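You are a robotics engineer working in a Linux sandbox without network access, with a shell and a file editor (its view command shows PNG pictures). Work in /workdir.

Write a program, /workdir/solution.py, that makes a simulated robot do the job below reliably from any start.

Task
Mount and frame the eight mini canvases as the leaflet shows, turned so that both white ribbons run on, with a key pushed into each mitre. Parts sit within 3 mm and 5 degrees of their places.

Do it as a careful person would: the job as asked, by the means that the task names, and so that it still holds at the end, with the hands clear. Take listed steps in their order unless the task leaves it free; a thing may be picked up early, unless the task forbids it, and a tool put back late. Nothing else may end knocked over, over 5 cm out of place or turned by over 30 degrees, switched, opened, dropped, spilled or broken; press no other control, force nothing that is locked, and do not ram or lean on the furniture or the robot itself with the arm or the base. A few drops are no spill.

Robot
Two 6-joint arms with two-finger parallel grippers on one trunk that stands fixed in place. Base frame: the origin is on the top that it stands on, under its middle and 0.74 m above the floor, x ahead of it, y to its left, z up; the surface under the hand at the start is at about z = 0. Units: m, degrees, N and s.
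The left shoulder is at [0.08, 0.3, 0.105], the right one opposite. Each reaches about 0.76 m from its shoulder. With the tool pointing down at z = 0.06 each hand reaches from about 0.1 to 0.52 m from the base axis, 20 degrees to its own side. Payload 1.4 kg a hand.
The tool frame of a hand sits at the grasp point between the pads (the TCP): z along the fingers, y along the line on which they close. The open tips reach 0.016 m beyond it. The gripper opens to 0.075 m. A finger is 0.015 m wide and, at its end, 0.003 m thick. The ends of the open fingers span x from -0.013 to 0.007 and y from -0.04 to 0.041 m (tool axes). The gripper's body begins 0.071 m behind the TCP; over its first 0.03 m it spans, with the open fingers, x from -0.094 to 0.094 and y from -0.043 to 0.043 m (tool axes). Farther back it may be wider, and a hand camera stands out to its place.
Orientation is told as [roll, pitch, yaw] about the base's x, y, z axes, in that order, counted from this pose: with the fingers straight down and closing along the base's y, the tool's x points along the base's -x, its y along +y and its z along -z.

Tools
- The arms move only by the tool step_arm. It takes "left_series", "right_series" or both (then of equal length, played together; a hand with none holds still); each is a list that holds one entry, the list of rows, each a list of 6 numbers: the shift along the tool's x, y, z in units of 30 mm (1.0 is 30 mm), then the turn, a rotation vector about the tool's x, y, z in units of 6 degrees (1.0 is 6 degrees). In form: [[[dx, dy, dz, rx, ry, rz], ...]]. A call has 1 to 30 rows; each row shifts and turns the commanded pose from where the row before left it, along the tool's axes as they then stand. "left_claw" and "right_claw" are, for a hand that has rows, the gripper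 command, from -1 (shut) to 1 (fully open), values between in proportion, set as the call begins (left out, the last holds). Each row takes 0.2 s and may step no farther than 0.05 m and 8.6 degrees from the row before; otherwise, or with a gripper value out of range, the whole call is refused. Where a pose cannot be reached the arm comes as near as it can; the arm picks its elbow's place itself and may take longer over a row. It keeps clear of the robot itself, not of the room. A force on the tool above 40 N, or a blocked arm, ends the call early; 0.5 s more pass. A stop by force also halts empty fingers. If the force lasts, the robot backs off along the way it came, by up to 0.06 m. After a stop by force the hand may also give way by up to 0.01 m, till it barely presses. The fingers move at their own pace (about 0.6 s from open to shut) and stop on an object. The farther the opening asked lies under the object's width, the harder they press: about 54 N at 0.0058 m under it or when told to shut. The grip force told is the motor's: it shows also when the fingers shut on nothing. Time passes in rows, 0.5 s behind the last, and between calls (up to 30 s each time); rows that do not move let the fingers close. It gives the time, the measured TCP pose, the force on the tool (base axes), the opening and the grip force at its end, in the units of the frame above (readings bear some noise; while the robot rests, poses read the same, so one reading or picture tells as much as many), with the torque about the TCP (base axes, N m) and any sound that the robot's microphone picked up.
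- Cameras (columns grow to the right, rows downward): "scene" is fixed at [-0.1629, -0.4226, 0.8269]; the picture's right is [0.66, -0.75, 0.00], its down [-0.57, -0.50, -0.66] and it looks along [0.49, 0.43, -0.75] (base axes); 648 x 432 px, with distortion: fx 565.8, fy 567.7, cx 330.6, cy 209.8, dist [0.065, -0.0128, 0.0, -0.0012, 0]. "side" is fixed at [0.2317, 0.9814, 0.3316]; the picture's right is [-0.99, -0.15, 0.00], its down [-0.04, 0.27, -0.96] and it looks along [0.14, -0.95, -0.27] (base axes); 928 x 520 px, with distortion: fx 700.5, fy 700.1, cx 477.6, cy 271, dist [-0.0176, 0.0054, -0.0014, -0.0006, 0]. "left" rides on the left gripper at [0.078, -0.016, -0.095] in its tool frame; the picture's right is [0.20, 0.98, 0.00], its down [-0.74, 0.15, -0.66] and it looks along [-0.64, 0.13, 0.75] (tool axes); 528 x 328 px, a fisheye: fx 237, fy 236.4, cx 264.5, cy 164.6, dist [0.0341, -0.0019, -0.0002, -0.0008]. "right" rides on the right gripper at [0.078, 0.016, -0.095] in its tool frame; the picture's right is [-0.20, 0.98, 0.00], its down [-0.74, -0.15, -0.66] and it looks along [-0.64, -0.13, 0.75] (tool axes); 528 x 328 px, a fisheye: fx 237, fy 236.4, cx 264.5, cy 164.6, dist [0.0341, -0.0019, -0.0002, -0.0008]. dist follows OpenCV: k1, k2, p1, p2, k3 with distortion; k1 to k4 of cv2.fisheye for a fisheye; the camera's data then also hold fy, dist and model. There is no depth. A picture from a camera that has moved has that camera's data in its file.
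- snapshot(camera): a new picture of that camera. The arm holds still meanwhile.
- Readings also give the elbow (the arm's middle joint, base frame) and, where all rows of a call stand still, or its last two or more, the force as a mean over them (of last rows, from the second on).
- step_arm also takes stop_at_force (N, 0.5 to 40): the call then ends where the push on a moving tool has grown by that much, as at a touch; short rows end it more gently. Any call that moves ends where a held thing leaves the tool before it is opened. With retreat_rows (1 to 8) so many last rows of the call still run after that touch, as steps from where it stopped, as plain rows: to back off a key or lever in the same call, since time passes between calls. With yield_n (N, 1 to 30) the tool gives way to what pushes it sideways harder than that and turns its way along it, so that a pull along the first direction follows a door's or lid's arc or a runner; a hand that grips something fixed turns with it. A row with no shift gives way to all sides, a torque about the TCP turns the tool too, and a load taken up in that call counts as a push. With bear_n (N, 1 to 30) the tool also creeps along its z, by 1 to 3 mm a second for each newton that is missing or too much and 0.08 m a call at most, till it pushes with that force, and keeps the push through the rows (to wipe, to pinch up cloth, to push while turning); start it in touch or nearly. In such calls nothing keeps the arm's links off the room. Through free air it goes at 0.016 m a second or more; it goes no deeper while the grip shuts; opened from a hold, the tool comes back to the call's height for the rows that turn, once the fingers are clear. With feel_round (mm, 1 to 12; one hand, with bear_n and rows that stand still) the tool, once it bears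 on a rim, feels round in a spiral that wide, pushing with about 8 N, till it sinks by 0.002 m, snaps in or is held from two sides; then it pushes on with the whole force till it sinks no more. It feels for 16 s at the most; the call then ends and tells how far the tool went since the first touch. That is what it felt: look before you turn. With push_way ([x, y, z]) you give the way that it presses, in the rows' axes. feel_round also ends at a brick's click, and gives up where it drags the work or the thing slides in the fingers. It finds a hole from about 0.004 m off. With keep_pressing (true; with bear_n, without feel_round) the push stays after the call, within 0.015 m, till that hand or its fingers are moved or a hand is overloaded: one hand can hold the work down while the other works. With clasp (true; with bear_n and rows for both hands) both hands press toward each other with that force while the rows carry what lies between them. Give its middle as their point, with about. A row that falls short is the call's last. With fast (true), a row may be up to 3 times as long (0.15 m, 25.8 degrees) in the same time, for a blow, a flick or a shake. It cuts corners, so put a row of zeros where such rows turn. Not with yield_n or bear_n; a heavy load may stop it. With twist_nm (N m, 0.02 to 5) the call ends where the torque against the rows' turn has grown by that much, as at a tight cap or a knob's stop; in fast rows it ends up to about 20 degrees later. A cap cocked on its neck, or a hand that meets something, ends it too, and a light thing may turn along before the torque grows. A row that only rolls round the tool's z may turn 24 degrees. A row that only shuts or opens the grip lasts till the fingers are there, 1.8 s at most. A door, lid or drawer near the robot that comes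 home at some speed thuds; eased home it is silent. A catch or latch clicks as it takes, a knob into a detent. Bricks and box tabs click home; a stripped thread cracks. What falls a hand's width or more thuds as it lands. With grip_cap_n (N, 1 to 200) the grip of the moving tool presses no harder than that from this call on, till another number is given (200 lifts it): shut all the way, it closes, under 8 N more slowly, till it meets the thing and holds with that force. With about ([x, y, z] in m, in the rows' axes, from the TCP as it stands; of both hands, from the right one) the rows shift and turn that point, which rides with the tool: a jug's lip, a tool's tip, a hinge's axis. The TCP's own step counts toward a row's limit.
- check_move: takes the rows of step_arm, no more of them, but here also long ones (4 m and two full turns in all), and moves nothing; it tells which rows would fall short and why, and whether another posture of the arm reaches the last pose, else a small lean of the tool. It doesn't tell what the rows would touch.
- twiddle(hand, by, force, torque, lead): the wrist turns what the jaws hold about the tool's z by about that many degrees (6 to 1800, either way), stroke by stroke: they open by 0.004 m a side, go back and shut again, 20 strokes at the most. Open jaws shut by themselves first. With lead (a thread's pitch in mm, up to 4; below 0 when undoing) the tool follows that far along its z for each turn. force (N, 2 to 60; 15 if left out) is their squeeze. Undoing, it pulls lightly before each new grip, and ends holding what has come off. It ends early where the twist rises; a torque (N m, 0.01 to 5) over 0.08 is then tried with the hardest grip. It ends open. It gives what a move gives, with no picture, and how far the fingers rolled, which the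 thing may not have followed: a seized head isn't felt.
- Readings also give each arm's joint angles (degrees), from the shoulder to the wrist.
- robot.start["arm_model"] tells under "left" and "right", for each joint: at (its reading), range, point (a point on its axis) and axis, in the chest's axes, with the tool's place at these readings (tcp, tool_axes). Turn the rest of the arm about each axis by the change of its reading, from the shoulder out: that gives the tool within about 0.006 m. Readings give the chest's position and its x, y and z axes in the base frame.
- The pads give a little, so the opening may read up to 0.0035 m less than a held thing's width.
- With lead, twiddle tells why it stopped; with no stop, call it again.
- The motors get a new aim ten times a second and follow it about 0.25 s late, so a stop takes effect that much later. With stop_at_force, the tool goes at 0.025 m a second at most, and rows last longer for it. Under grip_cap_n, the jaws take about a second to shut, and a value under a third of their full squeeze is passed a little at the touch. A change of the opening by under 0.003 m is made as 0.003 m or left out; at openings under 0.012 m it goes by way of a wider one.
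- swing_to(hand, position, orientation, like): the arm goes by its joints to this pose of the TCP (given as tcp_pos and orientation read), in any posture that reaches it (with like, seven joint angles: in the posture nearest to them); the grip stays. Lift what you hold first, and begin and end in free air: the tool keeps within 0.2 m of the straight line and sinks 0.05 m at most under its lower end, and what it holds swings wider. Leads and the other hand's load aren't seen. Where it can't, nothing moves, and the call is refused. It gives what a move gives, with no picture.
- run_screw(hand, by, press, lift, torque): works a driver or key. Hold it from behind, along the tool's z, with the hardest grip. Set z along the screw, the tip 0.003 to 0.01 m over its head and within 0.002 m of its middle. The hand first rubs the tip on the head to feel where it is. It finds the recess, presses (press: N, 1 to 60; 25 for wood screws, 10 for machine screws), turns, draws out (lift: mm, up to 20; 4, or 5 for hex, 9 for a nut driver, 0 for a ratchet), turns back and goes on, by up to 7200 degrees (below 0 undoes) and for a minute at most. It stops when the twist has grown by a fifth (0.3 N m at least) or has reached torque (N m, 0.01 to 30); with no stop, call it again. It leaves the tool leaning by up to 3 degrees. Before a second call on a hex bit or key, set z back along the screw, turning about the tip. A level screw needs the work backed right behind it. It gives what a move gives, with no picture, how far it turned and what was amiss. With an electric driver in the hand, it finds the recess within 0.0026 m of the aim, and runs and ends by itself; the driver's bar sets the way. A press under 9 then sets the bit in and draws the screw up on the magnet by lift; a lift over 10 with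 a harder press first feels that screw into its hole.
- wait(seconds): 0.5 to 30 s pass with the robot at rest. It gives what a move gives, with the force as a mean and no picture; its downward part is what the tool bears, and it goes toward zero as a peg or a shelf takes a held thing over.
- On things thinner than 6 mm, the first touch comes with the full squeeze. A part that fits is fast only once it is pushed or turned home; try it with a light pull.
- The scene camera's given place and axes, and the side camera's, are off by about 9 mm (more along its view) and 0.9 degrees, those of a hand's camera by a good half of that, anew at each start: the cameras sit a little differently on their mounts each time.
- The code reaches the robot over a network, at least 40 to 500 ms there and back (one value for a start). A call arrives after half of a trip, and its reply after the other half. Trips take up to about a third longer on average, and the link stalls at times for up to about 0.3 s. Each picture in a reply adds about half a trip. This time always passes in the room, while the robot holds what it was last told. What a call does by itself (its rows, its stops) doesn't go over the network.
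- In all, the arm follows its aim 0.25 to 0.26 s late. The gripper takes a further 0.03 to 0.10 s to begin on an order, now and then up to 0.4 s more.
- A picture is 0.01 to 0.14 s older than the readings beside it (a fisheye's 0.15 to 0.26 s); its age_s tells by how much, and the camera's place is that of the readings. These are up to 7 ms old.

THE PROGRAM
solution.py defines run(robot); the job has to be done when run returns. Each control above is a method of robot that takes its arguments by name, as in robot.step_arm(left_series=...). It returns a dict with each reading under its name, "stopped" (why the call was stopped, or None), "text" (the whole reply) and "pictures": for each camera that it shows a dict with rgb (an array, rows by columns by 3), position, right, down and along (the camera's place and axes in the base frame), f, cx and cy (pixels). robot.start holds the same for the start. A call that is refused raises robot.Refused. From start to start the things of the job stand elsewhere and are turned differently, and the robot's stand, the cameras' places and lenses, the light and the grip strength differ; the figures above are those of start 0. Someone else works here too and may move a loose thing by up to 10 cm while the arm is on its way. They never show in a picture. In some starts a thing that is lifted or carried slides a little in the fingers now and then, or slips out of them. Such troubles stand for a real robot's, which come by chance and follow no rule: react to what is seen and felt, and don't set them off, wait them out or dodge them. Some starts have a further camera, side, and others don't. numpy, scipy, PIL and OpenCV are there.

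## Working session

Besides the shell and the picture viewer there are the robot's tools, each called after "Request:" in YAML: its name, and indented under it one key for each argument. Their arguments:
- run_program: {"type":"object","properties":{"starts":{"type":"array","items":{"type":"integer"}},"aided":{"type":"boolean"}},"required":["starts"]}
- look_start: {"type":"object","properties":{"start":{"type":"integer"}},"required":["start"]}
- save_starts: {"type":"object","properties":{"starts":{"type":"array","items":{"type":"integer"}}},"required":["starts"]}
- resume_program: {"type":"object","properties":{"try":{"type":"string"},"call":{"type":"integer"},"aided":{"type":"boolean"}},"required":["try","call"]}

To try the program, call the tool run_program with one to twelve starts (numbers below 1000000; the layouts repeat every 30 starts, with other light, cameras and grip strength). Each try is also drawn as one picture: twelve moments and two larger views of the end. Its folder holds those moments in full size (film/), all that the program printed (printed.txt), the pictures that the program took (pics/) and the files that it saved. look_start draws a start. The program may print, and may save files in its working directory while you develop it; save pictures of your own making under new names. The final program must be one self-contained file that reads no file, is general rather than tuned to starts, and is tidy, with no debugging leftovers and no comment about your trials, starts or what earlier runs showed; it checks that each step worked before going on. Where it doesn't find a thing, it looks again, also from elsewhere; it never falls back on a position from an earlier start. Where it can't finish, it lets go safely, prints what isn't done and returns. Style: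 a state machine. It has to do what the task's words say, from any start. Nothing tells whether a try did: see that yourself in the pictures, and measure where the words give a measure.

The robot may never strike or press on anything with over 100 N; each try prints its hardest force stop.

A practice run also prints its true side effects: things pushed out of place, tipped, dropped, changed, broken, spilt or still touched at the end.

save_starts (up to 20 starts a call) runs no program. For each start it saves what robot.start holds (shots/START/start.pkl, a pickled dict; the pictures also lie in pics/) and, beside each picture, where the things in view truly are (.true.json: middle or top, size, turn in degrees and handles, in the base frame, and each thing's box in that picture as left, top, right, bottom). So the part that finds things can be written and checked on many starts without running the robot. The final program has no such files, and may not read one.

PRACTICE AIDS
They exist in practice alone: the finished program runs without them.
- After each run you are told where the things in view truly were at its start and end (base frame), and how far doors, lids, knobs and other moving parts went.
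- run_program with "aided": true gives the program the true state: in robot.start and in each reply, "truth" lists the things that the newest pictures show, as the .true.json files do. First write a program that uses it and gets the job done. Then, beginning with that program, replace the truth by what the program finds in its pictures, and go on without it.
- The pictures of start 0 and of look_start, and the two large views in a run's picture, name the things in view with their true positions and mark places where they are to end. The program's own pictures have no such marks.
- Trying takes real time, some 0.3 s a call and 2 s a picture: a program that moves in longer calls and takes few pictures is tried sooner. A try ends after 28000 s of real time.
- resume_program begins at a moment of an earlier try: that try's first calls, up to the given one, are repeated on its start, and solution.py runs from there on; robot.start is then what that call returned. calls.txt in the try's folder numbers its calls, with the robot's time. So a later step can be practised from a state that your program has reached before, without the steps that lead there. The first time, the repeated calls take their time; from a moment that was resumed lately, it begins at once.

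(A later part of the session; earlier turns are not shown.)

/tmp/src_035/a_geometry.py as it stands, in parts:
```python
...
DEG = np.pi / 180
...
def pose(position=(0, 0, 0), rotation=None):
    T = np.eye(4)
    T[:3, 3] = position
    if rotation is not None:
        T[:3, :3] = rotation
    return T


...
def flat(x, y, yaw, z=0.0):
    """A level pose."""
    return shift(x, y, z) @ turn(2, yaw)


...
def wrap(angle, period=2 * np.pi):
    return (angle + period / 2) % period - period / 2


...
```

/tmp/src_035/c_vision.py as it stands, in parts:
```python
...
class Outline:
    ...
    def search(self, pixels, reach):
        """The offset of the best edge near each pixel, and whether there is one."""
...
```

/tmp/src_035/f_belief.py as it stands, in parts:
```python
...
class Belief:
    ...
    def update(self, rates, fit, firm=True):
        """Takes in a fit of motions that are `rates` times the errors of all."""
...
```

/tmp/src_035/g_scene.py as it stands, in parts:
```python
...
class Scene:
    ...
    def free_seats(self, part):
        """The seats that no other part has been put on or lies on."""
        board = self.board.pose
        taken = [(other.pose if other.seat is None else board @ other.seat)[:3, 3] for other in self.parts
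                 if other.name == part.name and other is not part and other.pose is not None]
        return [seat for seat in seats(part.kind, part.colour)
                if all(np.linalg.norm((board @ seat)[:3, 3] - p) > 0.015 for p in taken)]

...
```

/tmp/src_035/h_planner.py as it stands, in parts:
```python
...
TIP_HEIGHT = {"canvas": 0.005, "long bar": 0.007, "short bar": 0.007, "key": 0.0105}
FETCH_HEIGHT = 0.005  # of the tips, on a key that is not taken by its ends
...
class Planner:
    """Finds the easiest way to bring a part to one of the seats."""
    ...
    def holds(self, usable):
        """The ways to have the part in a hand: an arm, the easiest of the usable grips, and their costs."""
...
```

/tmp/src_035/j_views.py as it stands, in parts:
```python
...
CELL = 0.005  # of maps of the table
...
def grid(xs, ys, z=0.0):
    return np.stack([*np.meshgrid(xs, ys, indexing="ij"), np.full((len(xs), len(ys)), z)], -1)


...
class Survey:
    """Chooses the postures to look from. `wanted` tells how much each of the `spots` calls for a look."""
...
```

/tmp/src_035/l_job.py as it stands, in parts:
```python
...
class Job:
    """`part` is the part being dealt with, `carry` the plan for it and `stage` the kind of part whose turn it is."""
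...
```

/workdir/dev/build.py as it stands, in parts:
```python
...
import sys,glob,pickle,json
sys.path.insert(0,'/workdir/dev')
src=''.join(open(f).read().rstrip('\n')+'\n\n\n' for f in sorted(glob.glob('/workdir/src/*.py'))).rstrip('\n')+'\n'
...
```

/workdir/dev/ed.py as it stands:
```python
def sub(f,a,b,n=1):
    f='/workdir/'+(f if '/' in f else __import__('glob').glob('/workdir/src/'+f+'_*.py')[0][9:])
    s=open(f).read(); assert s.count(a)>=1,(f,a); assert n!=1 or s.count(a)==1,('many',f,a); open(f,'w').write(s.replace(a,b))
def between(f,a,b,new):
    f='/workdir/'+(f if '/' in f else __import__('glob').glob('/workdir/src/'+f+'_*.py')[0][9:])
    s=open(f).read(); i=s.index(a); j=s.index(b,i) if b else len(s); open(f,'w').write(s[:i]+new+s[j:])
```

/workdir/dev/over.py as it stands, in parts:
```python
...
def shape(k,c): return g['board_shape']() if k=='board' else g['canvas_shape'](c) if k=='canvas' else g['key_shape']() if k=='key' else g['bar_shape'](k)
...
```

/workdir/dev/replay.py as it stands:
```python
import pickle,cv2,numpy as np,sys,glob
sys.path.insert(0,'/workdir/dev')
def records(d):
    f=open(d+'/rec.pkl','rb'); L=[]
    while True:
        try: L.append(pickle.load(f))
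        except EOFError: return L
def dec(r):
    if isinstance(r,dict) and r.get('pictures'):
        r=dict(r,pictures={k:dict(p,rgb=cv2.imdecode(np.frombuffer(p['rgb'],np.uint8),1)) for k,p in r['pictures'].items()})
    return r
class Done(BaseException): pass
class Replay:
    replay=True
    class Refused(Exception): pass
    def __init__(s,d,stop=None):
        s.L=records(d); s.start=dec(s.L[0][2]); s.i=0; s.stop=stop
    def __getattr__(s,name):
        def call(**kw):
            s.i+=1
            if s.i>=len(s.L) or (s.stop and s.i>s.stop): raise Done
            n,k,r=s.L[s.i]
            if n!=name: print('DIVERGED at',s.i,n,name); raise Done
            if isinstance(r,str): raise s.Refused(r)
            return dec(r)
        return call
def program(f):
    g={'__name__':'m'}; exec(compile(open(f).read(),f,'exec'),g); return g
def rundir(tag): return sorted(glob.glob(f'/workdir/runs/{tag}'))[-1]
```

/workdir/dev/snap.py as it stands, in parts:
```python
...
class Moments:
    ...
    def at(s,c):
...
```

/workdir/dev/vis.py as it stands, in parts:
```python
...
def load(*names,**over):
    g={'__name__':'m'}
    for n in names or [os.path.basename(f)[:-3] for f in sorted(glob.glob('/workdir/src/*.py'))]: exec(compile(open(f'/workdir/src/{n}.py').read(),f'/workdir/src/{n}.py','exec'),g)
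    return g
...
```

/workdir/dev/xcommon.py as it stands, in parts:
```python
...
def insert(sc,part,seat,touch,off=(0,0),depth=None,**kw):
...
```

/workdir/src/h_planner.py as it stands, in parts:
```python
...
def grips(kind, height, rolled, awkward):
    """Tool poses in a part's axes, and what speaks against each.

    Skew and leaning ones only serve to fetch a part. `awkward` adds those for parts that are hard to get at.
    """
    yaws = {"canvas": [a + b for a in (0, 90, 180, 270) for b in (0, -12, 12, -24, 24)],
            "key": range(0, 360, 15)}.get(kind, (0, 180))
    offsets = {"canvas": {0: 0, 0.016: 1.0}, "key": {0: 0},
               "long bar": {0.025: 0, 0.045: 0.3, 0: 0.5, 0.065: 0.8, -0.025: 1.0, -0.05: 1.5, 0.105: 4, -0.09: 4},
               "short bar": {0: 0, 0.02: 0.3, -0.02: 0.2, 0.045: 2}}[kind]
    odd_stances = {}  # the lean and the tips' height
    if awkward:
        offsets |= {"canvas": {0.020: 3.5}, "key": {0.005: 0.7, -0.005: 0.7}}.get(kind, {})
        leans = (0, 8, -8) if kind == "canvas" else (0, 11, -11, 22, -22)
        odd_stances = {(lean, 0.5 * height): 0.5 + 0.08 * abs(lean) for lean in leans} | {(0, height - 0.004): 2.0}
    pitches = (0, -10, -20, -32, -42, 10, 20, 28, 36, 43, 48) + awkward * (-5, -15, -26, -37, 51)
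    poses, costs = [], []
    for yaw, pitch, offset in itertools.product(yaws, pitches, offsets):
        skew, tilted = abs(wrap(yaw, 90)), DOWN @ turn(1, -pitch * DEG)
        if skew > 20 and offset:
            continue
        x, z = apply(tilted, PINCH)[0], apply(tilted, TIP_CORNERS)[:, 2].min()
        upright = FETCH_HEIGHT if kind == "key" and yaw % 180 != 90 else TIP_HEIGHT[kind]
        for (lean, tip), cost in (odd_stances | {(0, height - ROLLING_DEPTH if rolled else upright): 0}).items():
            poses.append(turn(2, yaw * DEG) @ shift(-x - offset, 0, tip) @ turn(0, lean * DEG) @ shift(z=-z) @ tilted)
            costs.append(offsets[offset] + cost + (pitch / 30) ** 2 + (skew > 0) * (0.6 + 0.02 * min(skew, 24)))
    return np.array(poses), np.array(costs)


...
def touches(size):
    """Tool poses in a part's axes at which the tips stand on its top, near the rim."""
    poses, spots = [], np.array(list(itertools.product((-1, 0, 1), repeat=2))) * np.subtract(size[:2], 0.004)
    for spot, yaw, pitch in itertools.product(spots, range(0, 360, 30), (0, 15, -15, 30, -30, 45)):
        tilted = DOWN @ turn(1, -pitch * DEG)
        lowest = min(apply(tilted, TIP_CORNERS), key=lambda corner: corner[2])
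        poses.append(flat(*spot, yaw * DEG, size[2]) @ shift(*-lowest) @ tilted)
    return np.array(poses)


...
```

View /workdir/v/a.png

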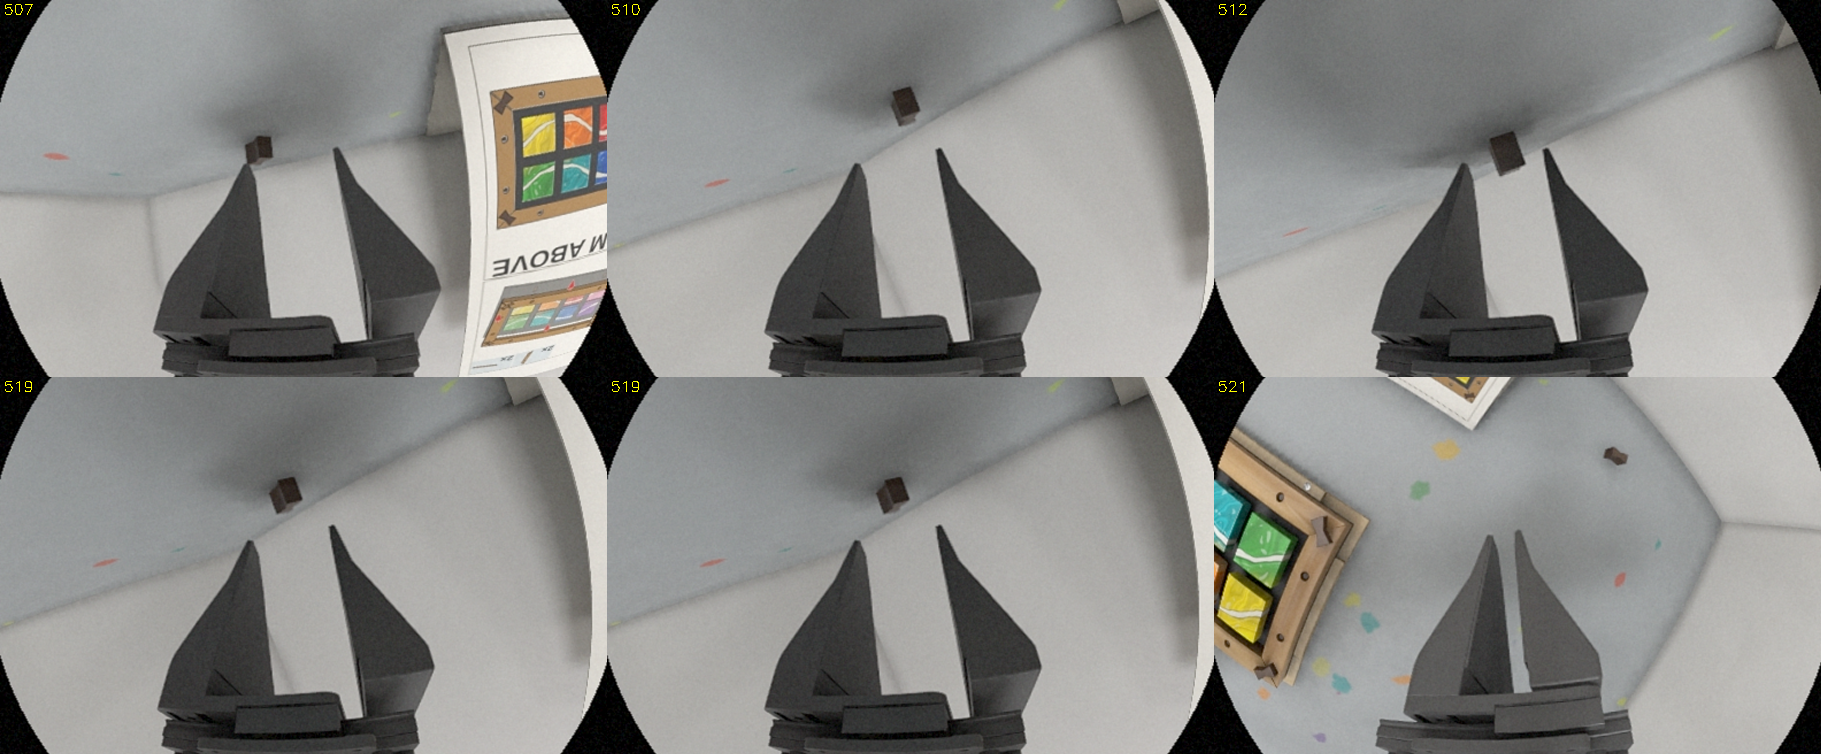

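```bash
cd /workdir; for f in runs/02[0-9]_*/out.txt runs/03[2-5]_*/out.txt; do awk -v f=$f '/choose -> approach/{k=($0~/approach key/); l=$0} k&&/grip -> /{w=$NF; if($(NF-1)=="choose"||w<0.0222||w>0.0245){split(l,a,"approach "); print substr(f,6,12),$1,$5,w,a[2]}}' $f; done | cut -c1-150; echo; grep -c "grip -> lift 0.023" runs/03[2-5]_*/out.txt | awk -F: '{s+=$2}END{print s}'; sed -n 1,206p src/e_arm.py
```

```text
020_start61/ [470 lift 0.0116 key (0.108 -0.406 -0.000 y-175 t0) right cost 1.74 pitch 20 STAGE (0.167 -0.134 0.003 y-40 t0) sb0 
020_start63/ [688 lift 0.0101 key (0.457 -0.199 0.000 y96 t0) right cost 0.82 pitch 0 STAGE (0.166 -0.007 0.003 y-59 t0) sb0 
020_start67/ [490 lift 0.0112 key (0.617 -0.609 0.000 y-56 t0) right cost 2.28 pitch 43 STAGE (0.201 -0.008 0.003 y32 t0) sb0 
020_start67/ [534 lift 0.0112 key (0.100 -0.430 0.000 y103 t0) right cost 1.41 pitch 20 STAGE (0.117 -0.516 0.003 y45 t0) sb0 
020_start76/ [505 choose 0.0425 key (0.604 0.452 0.000 y-6 t0) left cost 2.27 pitch 43 STAGE (0.162 0.023 0.003 y-111 t0) sb0 
020_start76/ [516 lift 0.0095 key (0.622 0.464 0.000 y17 t0) left cost 2.99 pitch 47 STAGE (0.103 0.557 0.003 y45 t0) sb2 
020_start78/ [460 lift 0.0115 key (0.145 -0.312 -0.000 y-57 t0) right cost 2.11 pitch 32 STAGE (0.144 -0.438 0.003 y-12 t0) sb0 
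022_start108 [448 lift 0.0118 key (0.146 -0.311 -0.000 y-58 t0) right cost 1.88 pitch 19 STAGE (0.109 -0.550 0.003 y-174 t0) sb0 
022_start108 [480 lift 0.0118 key (0.179 -0.371 0.000 y-118 t0) right cost 1.37 pitch 15 STAGE (0.155 -0.495 0.003 y-59 t0) sb3 
022_start114 [522 lift 0.0147 key (0.489 0.384 0.000 y-165 t0) left cost 0.88 pitch 10 STAGE (0.254 0.404 0.003 y-163 t0) sb0 
022_start71/ [495 choose 0.0297 key (0.581 -0.058 0.000 y-23 t0) right cost 1.62 pitch 36 STAGE (0.304 -0.074 0.003 y33 t0) sb0 
022_start71/ [505 choose 0.0301 key (0.581 -0.057 0.000 y-23 t0) right cost 1.73 pitch 36 STAGE (0.304 -0.074 0.003 y33 t0) sb1 
022_start71/ [511 lift 0.0192 key (0.581 -0.056 0.000 y-26 t0) right cost 1.95 pitch 36 STAGE (0.147 -0.594 0.003 y-89 t0) sb2 
022_start77/ [456 choose 0.0303 key (0.572 -0.537 0.001 y-22 t0) right cost 1.25 pitch 28 STAGE (0.155 -0.046 0.003 y63 t0) sb0 
022_start77/ [466 choose 0.03 key (0.572 -0.536 0.000 y-23 t0) right cost 1.34 pitch 28 STAGE (0.155 -0.046 0.003 y63 t0) sb1 
022_start77/ [478 lift 0.0141 key (0.570 -0.539 -0.000 y-22 t0) right cost 1.32 pitch 28 STAGE (0.155 -0.046 0.003 y63 t0) sb2 
022_start82/ [476 choose 0.0305 key (0.571 0.142 -0.000 y-71 t0) left cost 1.36 pitch 28 STAGE (0.166 -0.007 0.003 y-59 t0) sb0 
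022_start82/ [486 choose 0.0305 key (0.571 0.143 -0.000 y-72 t0) left cost 1.47 pitch 28 STAGE (0.166 -0.007 0.003 y-59 t0) sb1 
022_start82/ [494 choose 0.031 key (0.573 0.143 -0.000 y-72 t0) left cost 1.46 pitch 28 STAGE (0.166 -0.007 0.003 y-59 t0) sb2 
022_start86/ [473 lift 0.012 key (0.164 -0.228 -0.000 y-41 t0) right cost 1.13 pitch 10 STAGE (0.171 -0.095 0.003 y90 t0) sb0 
022_start95/ [433 lift 0.0126 key (0.126 -0.348 -0.000 y119 t0) right cost 2.06 pitch 23 STAGE (0.301 -0.112 0.003 y-32 t0) sb0 
023_start10/ [185 lift 0.0112 key (0.306 -0.376 0.000 y-102 t0) right cost 10.09 pitch 5 STAGE (0.165 0.093 0.008 y142 t46) sb0 roll2 
023_start8/o [158 lift 0.0106 key (0.297 -0.502 -0.000 y-87 t0) right cost 10.10 pitch 20 STAGE (0.171 -0.036 0.008 y85 t46) sb0 roll2 
024_start124 [498 lift 0.012 key (0.579 -0.262 0.000 y-151 t0) right cost 1.24 pitch 20 STAGE (0.310 -0.306 0.003 y-177 t0) sb0 
024_start135 [522 lift 0.012 key (0.691 0.266 -0.000 y-22 t0) left cost 2.05 pitch 48 STAGE (0.166 -0.007 0.003 y-59 t0) sb0 
024_start144 [479 lift 0.0115 key (0.492 0.378 0.000 y-165 t0) left cost 0.88 pitch 10 STAGE (0.254 0.404 0.003 y-163 t0) sb0 
025_start151 [525 lift 0.0124 key (0.107 -0.407 -0.000 y5 t0) right cost 1.73 pitch 20 STAGE (0.236 -0.394 0.003 y10 t0) sb0 
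025_start153 [534 lift 0.0116 key (0.454 -0.200 0.000 y-85 t0) right cost 0.82 pitch 0 STAGE (0.126 -0.011 0.003 y-19 t0) sb0 
025_start157 [538 lift 0.0118 key (0.615 -0.611 -0.000 y-57 t0) right cost 2.36 pitch 43 STAGE (0.328 -0.077 0.003 y-10 t0) sb0 
025_start157 [581 lift 0.0116 key (0.099 -0.431 0.000 y103 t0) right cost 1.39 pitch 20 STAGE (0.117 -0.516 0.003 y45 t0) sb0 
025_start163 [490 lift 0.0121 key (0.648 0.136 0.000 y-35 t0) left cost 1.93 pitch 48 STAGE (0.166 -0.007 0.003 y-59 t0) sb0 
025_start166 [512 lift 0.0265 key (0.602 0.453 -0.000 y-6 t0) left cost 2.14 pitch 43 STAGE (0.091 0.589 0.003 y29 t0) sb0 
025_start168 [506 lift 0.0123 key (0.145 -0.311 -0.000 y122 t0) right cost 1.87 pitch 19 STAGE (0.117 -0.516 0.003 y45 t0) sb0 
025_start173 [524 lift 0.0118 key (0.479 0.388 -0.000 y-107 t0) left cost 1.96 pitch 0 STAGE (0.191 0.394 0.003 y150 t0) sb0 
025_start177 [489 lift 0.0258 key (0.642 -0.224 -0.000 y-14 t0) right cost 2.44 pitch 48 STAGE (0.344 -0.328 0.003 y-75 t0) sb0 
027_start187 [509 lift 0.0118 key (0.102 -0.430 -0.000 y103 t0) right cost 1.26 pitch 20 STAGE (0.117 -0.516 0.003 y45 t0) sb0 
027_start187 [554 lift 0.0118 key (0.618 -0.611 0.000 y-57 t0) right cost 2.47 pitch 43 STAGE (0.201 -0.008 0.003 y32 t0) sb0 
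027_start191 [441 lift 0.0118 key (0.583 -0.060 0.000 y-24 t0) right cost 1.64 pitch 36 STAGE (0.304 -0.074 0.003 y33 t0) sb0 
027_start196 [625 lift 0.0119 key (0.605 0.453 0.000 y-6 t0) left cost 2.14 pitch 43 STAGE (0.091 0.589 0.003 y29 t0) sb0 
027_start198 [546 lift 0.012 key (0.146 -0.311 0.000 y-57 t0) right cost 1.89 pitch 19 STAGE (0.109 -0.550 0.003 y-174 t0) sb0 
027_start202 [439 lift 0.0118 key (0.571 0.142 0.000 y-72 t0) left cost 1.36 pitch 28 STAGE (0.166 -0.007 0.003 y-59 t0) sb0 
027_start204 [485 lift 0.0113 key (0.490 0.389 0.000 y-165 t0) left cost 0.87 pitch 10 STAGE (0.088 0.559 0.003 y-98 t0) sb0 
027_start206 [496 lift 0.0118 key (0.161 -0.227 0.000 y-41 t0) right cost 1.13 pitch 10 STAGE (0.159 -0.125 0.003 y94 t0) sb0 
028_start181 [497 lift 0.0121 key (0.107 -0.405 0.000 y-177 t0) right cost 2.04 pitch 32 STAGE (0.148 -0.464 0.003 y104 t0) sb0 
028_start184 [526 lift 0.0116 key (0.607 -0.317 -0.000 y-155 t0) right cost 1.47 pitch 28 STAGE (0.310 -0.306 0.003 y-177 t0) sb1 
028_start197 [456 lift 0.0121 key (0.573 -0.537 0.000 y-23 t0) right cost 1.26 pitch 28 STAGE (0.265 -0.005 0.003 y59 t0) sb0 
028_start203 [522 lift 0.0117 key (0.477 0.388 -0.000 y-107 t0) left cost 2.11 pitch 0 STAGE (0.191 0.394 0.003 y150 t0) sb0 
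028_start213 [487 lift 0.0119 key (0.455 -0.203 -0.000 y-85 t0) right cost 0.82 pitch 0 STAGE (0.126 -0.011 0.003 y-19 t0) sb0 
032_start214 [477 lift 0.0121 key (0.575 -0.262 -0.000 y-151 t0) right cost 1.21 pitch 20 STAGE (0.310 -0.306 0.003 y-177 t0) sb0 
032_start217 [430 lift 0.0122 key (0.100 -0.430 0.000 y-78 t0) right cost 1.26 pitch 20 STAGE (0.104 -0.102 0.003 y29 t0) sb0 
032_start217 [486 lift 0.0118 key (0.617 -0.612 0.000 y-56 t0) right cost 2.63 pitch 43 STAGE (0.201 -0.008 0.003 y32 t0) sb1 
032_start221 [451 lift 0.0119 key (0.583 -0.058 0.000 y-24 t0) right cost 1.66 pitch 36 STAGE (0.304 -0.074 0.003 y33 t0) sb0 
032_start226 [485 lift 0.0261 key (0.603 0.453 -0.000 y-6 t0) left cost 2.14 pitch 43 STAGE (0.091 0.589 0.003 y29 t0) sb0 
032_start227 [507 lift 0.0121 key (0.572 -0.537 -0.000 y158 t0) right cost 1.25 pitch 28 STAGE (0.190 -0.539 0.003 y127 t0) sb0 
032_start232 [454 lift 0.012 key (0.570 0.144 -0.000 y-71 t0) left cost 1.56 pitch 28 STAGE (0.244 0.100 0.003 y-61 t0) sb0 
032_start233 [502 lift 0.0117 key (0.476 0.387 -0.000 y73 t0) left cost 2.18 pitch 0 STAGE (0.223 0.365 0.003 y-46 t0) sb0 
032_start236 [513 lift 0.0119 key (0.164 -0.227 -0.000 y-42 t0) right cost 1.14 pitch 10 STAGE (0.171 -0.095 0.003 y90 t0) sb0 
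033_start241 [487 lift 0.0117 key (0.107 -0.405 -0.000 y-176 t0) right cost 2.03 pitch 32 STAGE (0.148 -0.464 0.003 y104 t0) sb0 
033_start245 [448 lift 0.0123 key (0.126 -0.346 0.000 y-60 t0) right cost 2.06 pitch 23 STAGE (0.120 -0.473 0.003 y165 t0) sb0 
033_start255 [542 lift 0.0119 key (0.688 0.267 0.000 y-22 t0) left cost 2.09 pitch 48 STAGE (0.300 0.188 0.003 y-12 t0) sb1 
033_start258 [446 lift 0.0122 key (0.143 -0.309 -0.000 y-58 t0) right cost 1.89 pitch 19 STAGE (0.109 -0.550 0.003 y-174 t0) sb0 
033_start264 [449 lift 0.0112 key (0.491 0.378 0.000 y-165 t0) left cost 0.88 pitch 10 STAGE (0.254 0.404 0.003 y-163 t0) sb0 
035_start271 [467 lift 0.012 key (0.109 -0.405 0.000 y6 t0) right cost 1.73 pitch 20 STAGE (0.236 -0.394 0.003 y10 t0) sb0 
035_start273 [474 lift 0.0119 key (0.457 -0.200 0.000 y-85 t0) right cost 0.82 pitch 0 STAGE (0.166 -0.007 0.003 y-59 t0) sb0 
035_start274 [496 lift 0.0109 key (0.575 -0.262 0.001 y-151 t0) right cost 1.22 pitch 20 STAGE (0.310 -0.306 0.003 y-177 t0) sb0 
035_start275 [464 lift 0.0133 key (0.127 -0.350 0.000 y119 t0) right cost 2.07 pitch 23 STAGE (0.301 -0.112 0.003 y-32 t0) sb0 
035_start277 [474 lift 0.0122 key (0.100 -0.433 0.000 y-77 t0) right cost 1.27 pitch 20 STAGE (0.087 -0.466 0.003 y-18 t0) sb0 
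035_start277 [516 choose 0.0381 key (0.646 -0.659 -0.000 y-57 t0) right cost 3.82 pitch 52 STAGE (0.353 -0.093 0.003 y3 t0) sb1 

69
# --------------------------------------------------------------------------------------
# An arm: where its tool truly is, and how to drive its soft, sticky joints
# --------------------------------------------------------------------------------------

BACKLASH = np.array([0.17, 0.07, 0.04, 0.07, 0.14, 0.08]) * DEG
FLEX = np.array([0, 0.06, 0, 0.35, 0.8, 0]) * DEG  # beyond the encoders, per N m
DRIFT = spread(0.45, 0.11)  # what the calibration leaves over; it changes with the posture
NUDGE_YIELD = np.array([0.8, 1.0, 1.0, 0.8, 0.65, 0.9])  # how much of a push beyond the friction is followed
READING_NOISE = spread(0.08, 0.06)
ROW_SHIFT, ROW_TURN = 0.048, 8.3 * DEG
PAD_GIVE = 0.0006  # by how much the opening reads under the width of what is held
ARRIVAL = 0.025  # how far from its goal a move through free air may end


class Interrupted(Exception):
    """A move was stopped or refused."""


class NoWay(Interrupted):
    """No clear way to a place was found; nothing has moved."""


class Arm:
    """`q` are the joints as read, `command` those that the motors were last told.

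    The true tool pose follows from the readings by the calibration `state`: joint offsets,
    then small motions of the arm's foot, of the tool, and a drift that fades as the arm moves.
    """

    def __init__(self, robot, name, belief):
        self.robot, self.name, self.belief = robot, name, belief
        self.side = 1 if name == "left" else -1
        self.state = np.zeros(24)
        self.state[[8, 10, 12, 14, 16]] = -1.8 * MM, -1.0 * DEG, -1.1 * MM, -1.3 * MM, -0.2 * DEG
        self.slack = np.zeros(6)
        self.trailing, self.breakaway = np.ones((2, 6)), np.ones((2, 6))
        self.read(robot.start)
        self.command = self.q
        self.load = None
        self.nominal_mount = inv(forward(self.q, self.side)) @ Picture(robot.start["pictures"][name]).pose
        self.mount = self.nominal_mount
        prior = block_diag(np.diag((np.array([0.5, 0.4, 0.4, 3, 1.6, 2.6]) * DEG) ** 2),
                           spread((5, 5, 2.5), (0.2, 0.35, 0.01)), spread(0.4, 0.15), DRIFT)
        tie = np.eye(24)
        tie[6:9, :6] = -jacobian(self.q, self.side)[:3]
        belief.add(self, tie @ prior @ tie.T)

    def read(self, reply):
        rotation = Rotation.from_euler("xyz", reply[self.name + "_orientation"], degrees=True).as_matrix()
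        told = np.delete(reply[self.name + "_joint angles"], 2) * DEG
        T = forward(told, self.side)
        gap = np.r_[reply[self.name + "_tcp_pos"] - T[:3, 3], to_vector(pose(rotation=rotation) @ DOWN @ inv(T))[3:]]
        rates = jacobian(told, self.side)
        self.q = told + rates.T @ np.linalg.solve(rates @ rates.T + READING_NOISE / (0.04 * DEG) ** 2, gap)
        self.opening, self.squeeze = reply[self.name + "_grip_width"], reply[self.name + "_gripper_force"]
        self.force = np.array(reply[self.name + "_ft_force"])

    def finger_gap(self):
        return max(self.opening, 0) + PAD_GIVE * (self.load is not None)

    def has_dropped(self):
        return self.load is not None and self.opening < 0.004

    # Calibration

    def correct(self, change):
        self.state += change

    def foot(self):
        return pose(shoulder(self.side)) @ from_vector(self.state[6:12]) @ pose(-shoulder(self.side))

    def bend(self, q):
        return self.state[:6] + self.slack + FLEX * weight_torques(q, self.side)

    def tool(self, q=None):
        """The true tool pose at these readings (the present ones if none are given)."""
        q = self.q if q is None else q
        return self.foot() @ forward(q + self.bend(q), self.side) @ from_vector(self.state[12:18] + self.state[18:])

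    def joints(self, T):
        """The readings at which the tool is truly at T (..., 4, 4)."""
        q = backward(inv(self.foot()) @ T @ inv(from_vector(self.state[12:18] + self.state[18:])), self.side)
        return q - self.bend(q - self.state[:6])

    def camera(self, q=None):
        return self.tool(q) @ self.mount

    def sensitivity(self):
        """How the tool moves, in its own axes, with each number of the calibration."""
        T = self.tool()
        to_tool = block_diag(T[:3, :3].T, T[:3, :3].T)
        return np.hstack([to_tool @ jacobian(self.q + self.state[:6], self.side),
                          carry_over(inv(T) @ pose(shoulder(self.side))), np.eye(6), np.eye(6)])

    # Driving

    def friction(self, q):
        """How far each joint trails its command."""
        band = np.tile(np.array([0.42, 0.35, 1.15, 1.3, 1.05, 0.88]) * DEG, np.shape(q)[:-1] + (1,))
        band[..., 1] += 0.14 * DEG * abs(weight_torques(q, self.side)[..., 1])
        return band

    def send(self, commands, opening=None, **options):
        """Plays joint commands, one a row; steps that are too long take several rows."""
        rows, before = [], self.q
        for start, end in itertools.pairwise([self.command, *commands]):
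            step = to_vector(inv(forward(start, self.side)) @ forward(end, self.side))
            n = int(max(np.linalg.norm(step[:3]) / ROW_SHIFT, np.linalg.norm(step[3:]) / ROW_TURN)) + 1
            for a, b in itertools.pairwise(np.linspace(start, end, n + 1)):
                step = to_vector(inv(forward(a, self.side)) @ forward(b, self.side))
                rows.append(np.r_[step[:3] / 0.03, step[3:] / (6 * DEG)].tolist())
        if opening is not None:
            options[self.name + "_claw"] = float(min(2 * opening / FULL_OPENING - 1, 1))
        for first in range(0, len(rows), 30):
            try:
                reply = self.robot.step_arm(**{self.name + "_series": [rows[first:first + 30]]}, **options)
            except self.robot.Refused as refusal:
                self.resume()
                raise Interrupted(str(refusal)) from refusal
            self.read(reply)
            if reply["stopped"] or "out of reach" in reply["text"] or self.has_dropped():
                self.moved(before)
                self.resume()
                raise Interrupted(reply["stopped"] or "the arm fell short or lost its load")
        self.command = commands[-1]
        self.moved(before)

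    def moved(self, before):
        travel, drift = self.q - before, slice(self.block.stop - 6, self.block.stop)
        slack, self.slack = self.slack, np.clip(self.slack - travel, -BACKLASH, BACKLASH)
        kept = 0.97 * np.exp(-np.linalg.norm(travel) / (40 * DEG))
        self.state[18:] *= kept
        self.belief.fade(drift, kept, DRIFT)
        play = self.sensitivity()[:, :6] * np.minimum(0.4 * abs(travel) + 0.2 * abs(self.slack - slack), 0.4 * BACKLASH)
        self.belief.covariance[drift, drift] += play @ play.T

    def follow(self, waypoints, pace=1.0, opening=None, free=True):
        """Goes through joint waypoints, each joint's command leading by its friction, and eases to a stop."""
        path = np.array([self.q, *waypoints])
        if np.isnan(path).any():
            raise NoWay
        tools = forward(path, self.side)
        shifts = np.linalg.norm(np.diff(tools[:, :3, 3], axis=0), axis=1) / 0.036
        turns = abs(np.diff(path, axis=0) / (np.array([6, 5, 6, 6, 6, 7.4]) * DEG)).max(1)
        rows = np.r_[0, np.cumsum(np.maximum(shifts, turns) / pace + 1e-6)]
        times = np.linspace(0, 1, int(np.ceil(rows[-1] * 1.15)) + 2)[1:]
        ramp = min(0.5, 2.0 / len(times))
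        progress = np.where(times < 1 - ramp, times, 1 - ramp / 2 - (1 - times) ** 2 / (2 * ramp)) / (1 - ramp / 2)
        path = np.stack([np.interp(progress * rows[-1], rows, joint) for joint in path.T], 1)
        lead, slack, leads = np.zeros(6), self.slack, []
        for step in np.diff(np.vstack([self.q, path]), axis=0):
            lead = np.clip(lead + step / (0.2 * DEG), -1, 1)
            slack = np.clip(slack - step, -BACKLASH, BACKLASH)
            leads.append(lead)
        band = self.friction(path)
        commands = path + leads * band * np.where(np.array(leads) > 0, *self.trailing)
        commands = np.clip(commands, JOINT_LOW + 0.3 * DEG, JOINT_HIGH - 0.3 * DEG)
        self.send([*commands, commands[-1]], opening)
        self.slack = slack
        if free and np.linalg.norm((forward(self.q, self.side) - tools[-1])[:3, 3]) > ARRIVAL:
            self.resume()
            raise Interrupted("something is in the way")
        if free:
            for way, sign in enumerate((1, -1)):
                trailed = np.clip(sign * (self.command - self.q) / band[-1], 0.3, 1.8)
                self.trailing[way] += 0.25 * (lead * sign == 1) * (trailed - self.trailing[way])

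    def nudge(self, change):
        """Moves joints by a fraction of their friction, with a short push; it learns how hard that has to be."""
        before, band, signs = self.q, self.friction(self.q), np.sign(change)
        push = signs * (band * np.where(change > 0, *self.breakaway) + abs(change) / NUDGE_YIELD)
        self.send([before, before + push, before + push, before])
        missing = signs * (change - (self.q - before)) / NUDGE_YIELD / band
        for way, sign in enumerate((1, -1)):
            self.breakaway[way] += (signs == sign) * np.clip(0.5 * missing, -0.08, 0.12)
        self.breakaway = np.clip(self.breakaway, 0.6, 1.7)

    def line(self, T, start=None):
        """Joint waypoints along the straight way to the true tool pose T."""
        start = self.tool() if start is None else start
        step = to_vector(inv(start) @ T)
        n = int(np.linalg.norm(step[:3]) / 0.008 + np.linalg.norm(step[3:]) / (5 * DEG)) + 1
        return self.joints(np.array([start @ from_vector(step * (i + 1) / n) for i in range(n)]))

    def glide(self, T, pace=0.5, opening=None, free=True):
        self.follow(self.line(T), pace, opening, free)

    def set_fingers(self, opening):
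        """Moves the fingers while the joints rest without strain."""
        self.send([self.q] * 3, opening)

    def shut(self, force):
        """Shuts the fingers and waits till they press, also where the part turns between them meanwhile."""
        for _ in range(4):
            with contextlib.suppress(Interrupted):
                self.send([self.q] * 3, 0, grip_cap_n=force)
            if self.squeeze > 6:
                break

    def resume(self):
        """Sets the motors' command, which is not told and which rows only add to, to where the arm is."""
        T, self.command = forward(self.q, self.side), self.q
        angles = Rotation.from_matrix((T @ DOWN)[:3, :3]).as_euler("xyz", degrees=True)
        with contextlib.suppress(self.robot.Refused):
            self.read(self.robot.swing_to(hand=self.name, position=T[:3, 3].tolist(), orientation=angles.tolist()))
            self.moved(self.command)
```

```bash
cd /workdir/dev; export OMP_NUM_THREADS=1 OPENBLAS_NUM_THREADS=1; cat > /tmp/e3.py <<'EOF'
import sys; sys.path.insert(0,'/workdir/dev')
from ed import *
sub('h','''        upright = FETCH_HEIGHT if kind == "key" and yaw % 180 != 90 else TIP_HEIGHT[kind]
''','''        if kind == "key" and abs(wrap(yaw, 180)) < 35 and pitch > 40:
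            x += 0.009  # slanted pads would miss a key's corners if they took it by its waist
        upright = FETCH_HEIGHT if kind == "key" and yaw % 180 != 90 else TIP_HEIGHT[kind]
''')
EOF
python /tmp/e3.py; cat > /tmp/t3.py <<'EOF'
import sys; sys.path.insert(0,'/workdir/dev')
from snap import *
g=load(); globals().update(g)
M=Moments(g,'035_start277')
sc,arm,pic,part,st=M.at(510)
j=Job.__new__(Job); j.scene=sc; j.survey=sv=Survey.__new__(Survey); sv.scene=sc; sv.map=grid(np.arange(-0.05, 0.75, CELL), np.arange(-0.9, 0.9, CELL)); sv.bare=sv.map[...,1]<0.2
for r in (.60,.63,.65,.67,.68,.69,.70):
    o=[]
    for yaw in range(0,180,22):
        part.pose=flat(.08+r*np.cos(-32*DEG),-.3+r*np.sin(-32*DEG),(yaw-32)*DEG); part.setbacks=0
        P=Planner(sc,part,sc.free_seats(part),True); H=P.holds(lambda poses: np.ones(poses.shape[:-2], bool))
        if not H: o.append('   --    '); continue
        a,G,c=H[0]; T=part.pose@G[0]
        o.append('%4.1f p%2d y%3d'%(c[0],np.degrees(np.arccos(-T[2,2])),np.degrees(np.arctan2(-G[0][0,1],G[0][1,1]))))
    print(r,' | '.join(o))
EOF
python /tmp/t3.py
```

```text
Traceback (most recent call last):
  File "/tmp/t3.py", line 3, in <module>
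    g=load(); globals().update(g)
      ^^^^
NameError: name 'load' is not defined. Did you mean: 'float'?
```

```bash
cd /workdir/dev; export OMP_NUM_THREADS=1 OPENBLAS_NUM_THREADS=1; sed -i 's/^from snap import \*/from snap import *\nfrom vis import */' /tmp/t3.py; python /tmp/t3.py
```

```text
0.6  2.1 p43 y  0 |  2.2 p43 y  0 |  3.2 p48 y  0 |  3.0 p26 y180 |  2.2 p43 y-90 |  2.3 p43 y-90 |  3.3 p48 y-90 |  3.1 p43 y-165 |  2.1 p43 y180
0.63  2.6 p43 y  0 |  2.9 p48 y  0 |  3.8 p43 y-30 |  3.8 p48 y-75 |  2.8 p48 y-90 |  3.1 p48 y-90 |  3.9 p48 y-135 |  3.6 p43 y-165 |  2.6 p43 y180
0.65  3.0 p48 y  0 |  4.0 p48 y-14 |  4.3 p48 y-30 |  4.6 p48 y-59 |  3.4 p51 y-90 |  3.8 p51 y-90 |  4.5 p48 y-135 |  4.1 p48 y-149 |  3.1 p48 y180
0.67  5.1 p51 y  0 |  6.0 p51 y-30 |    --     |  7.0 p51 y-75 |  6.1 p51 y-90 |    --     |    --     |  6.6 p51 y-149 |  4.9 p51 y180
0.68    --     |    --     |    --     |    --     |    --     |    --     |    --     |  7.2 p54 y-165 |  6.0 p51 y180
0.69    --     |    --     |    --     |    --     |    --     |    --     |    --     |  8.2 p54 y-165 |    --    
0.7    --     |    --     |    --     |    --     |    --     |    --     |    --     |    --     |    --    
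```

```bash
cd /workdir/dev; export OMP_NUM_THREADS=1 OPENBLAS_NUM_THREADS=1; python - <<'EOF'
from ed import *
sub('h','awkward * (-5, -15, -26, -37, 51)','awkward * (-5, -15, -26, -37, 51, 54)')
EOF
python /tmp/t3.py; cat ../src/b_kinematics.py | head -40; python - <<'EOF'
import glob,re,numpy as np
# how far from the nearer shoulder things were moved to
for f in sorted(glob.glob('/workdir/runs/0[23]*/out.txt')):
    for l in open(f):
        m=re.search(r'choose -> approach (\w+ ?\w*) \((\S+) (\S+) ',l)
        if m:
            x,y=float(m[2]),float(m[3]); r=np.hypot(x-.08,abs(y)-.3)
            if r>.62: print(f[14:27],m[1],x,y,round(r,3))
EOF
```

```text
0.6  2.1 p43 y  0 |  2.2 p43 y  0 |  3.2 p48 y  0 |  3.0 p26 y180 |  2.2 p43 y-90 |  2.3 p43 y-90 |  3.3 p48 y-90 |  3.1 p43 y-165 |  2.1 p43 y180
0.63  2.6 p43 y  0 |  2.9 p48 y  0 |  3.8 p43 y-30 |  3.8 p48 y-75 |  2.8 p48 y-90 |  3.1 p48 y-90 |  3.9 p48 y-135 |  3.6 p43 y-165 |  2.6 p43 y180
0.65  3.0 p48 y  0 |  4.0 p48 y-14 |  4.3 p48 y-30 |  4.6 p48 y-59 |  3.4 p51 y-90 |  3.8 p51 y-90 |  4.5 p48 y-135 |  4.1 p48 y-149 |  3.1 p48 y180
0.67  5.1 p51 y  0 |  6.0 p51 y-30 |    --     |  7.0 p51 y-75 |  6.1 p51 y-90 |    --     |    --     |  6.6 p51 y-149 |  4.9 p51 y180
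0.68    --     |    --     |    --     |    --     |    --     |    --     |    --     |  7.2 p54 y-165 |  6.0 p51 y180
0.69    --     |    --     |    --     |    --     |    --     |    --     |    --     |  8.2 p54 y-165 |    --    
0.7    --     |    --     |    --     |    --     |    --     |    --     |    --     |    --     |    --    
# --------------------------------------------------------------------------------------
# The arms' kinematics. `side` is +1 for the left arm and -1 for the right one
# --------------------------------------------------------------------------------------

DOWN = turn(1, np.pi)  # the tool's axes at roll = pitch = yaw = 0
UPPER_ARM, FOREARM, FOREARM_DROP, WRIST = 0.264, 0.245, 0.06, 0.074
WRIST_TO_TOOL = np.array([0.044, 0.0, 0.1663])
JOINT_AXES = (2, 1, 1, 1, 0, 2)
JOINT_STEPS = ((0, 0, 0), (0.02, 0, 0), (0, 0, UPPER_ARM), (-FOREARM_DROP, 0, FOREARM), (0, 0, WRIST), (0, 0, 0))
JOINT_LOW = np.array([-148, -88, 2, -88, 2, -118]) * DEG
JOINT_HIGH = np.array([173, 118, 175, 88, 178, 118]) * DEG


def shoulder(side):
    return np.array([0.06, 0.3 * side, 0.105])


def joint_signs(side):
    return np.array([-side, 1, 1, 1, -side, -side])


def links(q, side):
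    """The frames of the six joints and of the tool, for joint angles of shape (..., 6)."""
    angles = (q - (0, 0, 0, 0, np.pi / 2, 0)) * joint_signs(side)
    T, frames = pose(shoulder(side)), []
    for j in range(6):
        T = T @ pose(JOINT_STEPS[j]) @ turn(JOINT_AXES[j], angles[..., j])
        frames.append(T)
    return frames + [T @ pose(WRIST_TO_TOOL)]


def forward(q, side):
    return links(q, side)[-1]


def backward(T, side):
    """Joint angles for tool poses of shape (..., 4, 4); NaN where the arm is too short."""
    R = T[..., :3, :3]
    wrist = T[..., :3, 3] - R @ WRIST_TO_TOOL - shoulder(side)
    heading = np.arctan2(wrist[..., 1], wrist[..., 0])
020_start84/o pink canvas 0.694 0.47 0.637
020_start84/o pink canvas 0.694 0.471 0.637
020_start84/o pink canvas 0.694 0.471 0.637
020_start84/o pink canvas 0.694 0.472 0.638
020_start84/o pink canvas 0.694 0.471 0.637
020_start84/o pink canvas 0.695 0.472 0.639
022_start108/ blue canvas 0.677 0.109 0.627
022_start114/ pink canvas 0.695 0.466 0.637
024_start144/ pink canvas 0.698 0.46 0.638
024_start149/ purple canvas 0.654 -0.65 0.672
025_start168/ blue canvas 0.678 0.112 0.627
027_start187/ key 0.618 -0.611 0.621
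027_start204/ pink canvas 0.697 0.47 0.64
027_start204/ pink canvas 0.696 0.47 0.639
027_start204/ pink canvas 0.696 0.471 0.639
027_start204/ pink canvas 0.698 0.471 0.641
032_start217/ key 0.617 -0.612 0.621
033_start239/ purple canvas 0.649 -0.651 0.669
033_start264/ pink canvas 0.697 0.459 0.637
033_start264/ pink canvas 0.698 0.46 0.638
035_start269/ purple canvas 0.653 -0.65 0.671
035_start277/ key 0.616 -0.613 0.621
035_start277/ key 0.646 -0.659 0.67
035_start277/ key 0.647 -0.658 0.671
```

```bash
cd /workdir/dev; export OMP_NUM_THREADS=1 OPENBLAS_NUM_THREADS=1; python - <<'EOF'
from ed import *
sub('h','awkward * (-5, -15, -26, -37, 51, 54)','awkward * (-5, -15, -26, -37, 51)')
sub('h','(0, 15, -15, 30, -30, 45))','(0, 15, -15, 30, -30, 45, 52))')
EOF
python resume.py 035_start277 510 choose
```

```text
/workdir/runs/035_start277 ['take_in', 'approach'] 346623
```

Request:
resume_program:
  try: "035_start277"
  call: 510

```text
start 277: the program ran to its end; ended at 1002 s after 62 calls; force stops 0; side effects: none; picture: runs/036_start277/film.png
truly, at the start (base frame, m): long frame bar middle [0.474, -0.306, 0.01], turned -90.0 degrees; long frame bar middle [0.517, -0.325, 0.01], turned 90.0 degrees; short frame bar middle [0.159, -0.365, 0.01], turned 86.0 degrees; short frame bar middle [0.338, -0.546, 0.01], turned 3.0 degrees; bow-tie key middle [0.508, -0.084, 0.009], turned 164.0 degrees; bow-tie key middle [0.095, -0.438, 0.009], turned -78.0 degrees; bow-tie key middle [0.422, -0.109, 0.009], turned 24.0 degrees; bow-tie key middle [0.611, -0.619, 0.009], turned -56.0 degrees; purple mini canvas middle [0.483, -0.74, 0.008], turned -1.0 degrees; blue mini canvas middle [0.391, -0.031, 0.008], turned 34.0 degrees;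 teal mini canvas middle [0.495, -0.573, 0.008], turned 24.0 degrees; green mini canvas middle [0.125, -0.154, 0.008], turned 25.0 degrees; pink mini canvas middle [0.574, -0.05, 0.008], turned -117.0 degrees; red mini canvas middle [0.447, -0.657, 0.008], turned 28.0 degrees; orange mini canvas middle [0.258, -0.067, 0.008], turned 113.0 degrees; yellow mini canvas middle [0.177, -0.627, 0.008], turned -110.0 degrees
truly, at the end (base frame, m): long frame bar middle [0.237, -0.325, 0.024], turned 90.0 degrees; long frame bar middle [0.402, -0.325, 0.024], turned -90.0 degrees; short frame bar middle [0.32, -0.473, 0.024], turned -180.0 degrees; short frame bar middle [0.32, -0.177, 0.024], turned 0.0 degrees; bow-tie key middle [0.399, -0.469, 0.033], turned 46.0 degrees; bow-tie key middle [0.24, -0.181, 0.033], turned 45.0 degrees; bow-tie key middle [0.24, -0.469, 0.033], turned -45.0 degrees; bow-tie key middle [0.646, -0.677, 0.009], turned -79.0 degrees; purple mini canvas middle [0.352, -0.227, 0.03], turned -90.0 degrees; blue mini canvas middle [0.352, -0.292, 0.03], turned -90.0 degrees; teal mini canvas middle [0.352, -0.358, 0.03], turned -90.0 degrees; green mini canvas middle [0.352, -0.422, 0.03], turned -90.0 degrees; pink mini canvas middle [0.288, -0.228, 0.03], turned -90.0 degrees; red mini canvas middle [0.288, -0.293, 0.03], turned -90.0 degrees; orange mini canvas middle [0.287, -0.357, 0.03], turned -90.0 degrees; yellow mini canvas middle [0.288, -0.422, 0.03], turned -90.0 degrees
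Not done: key
```

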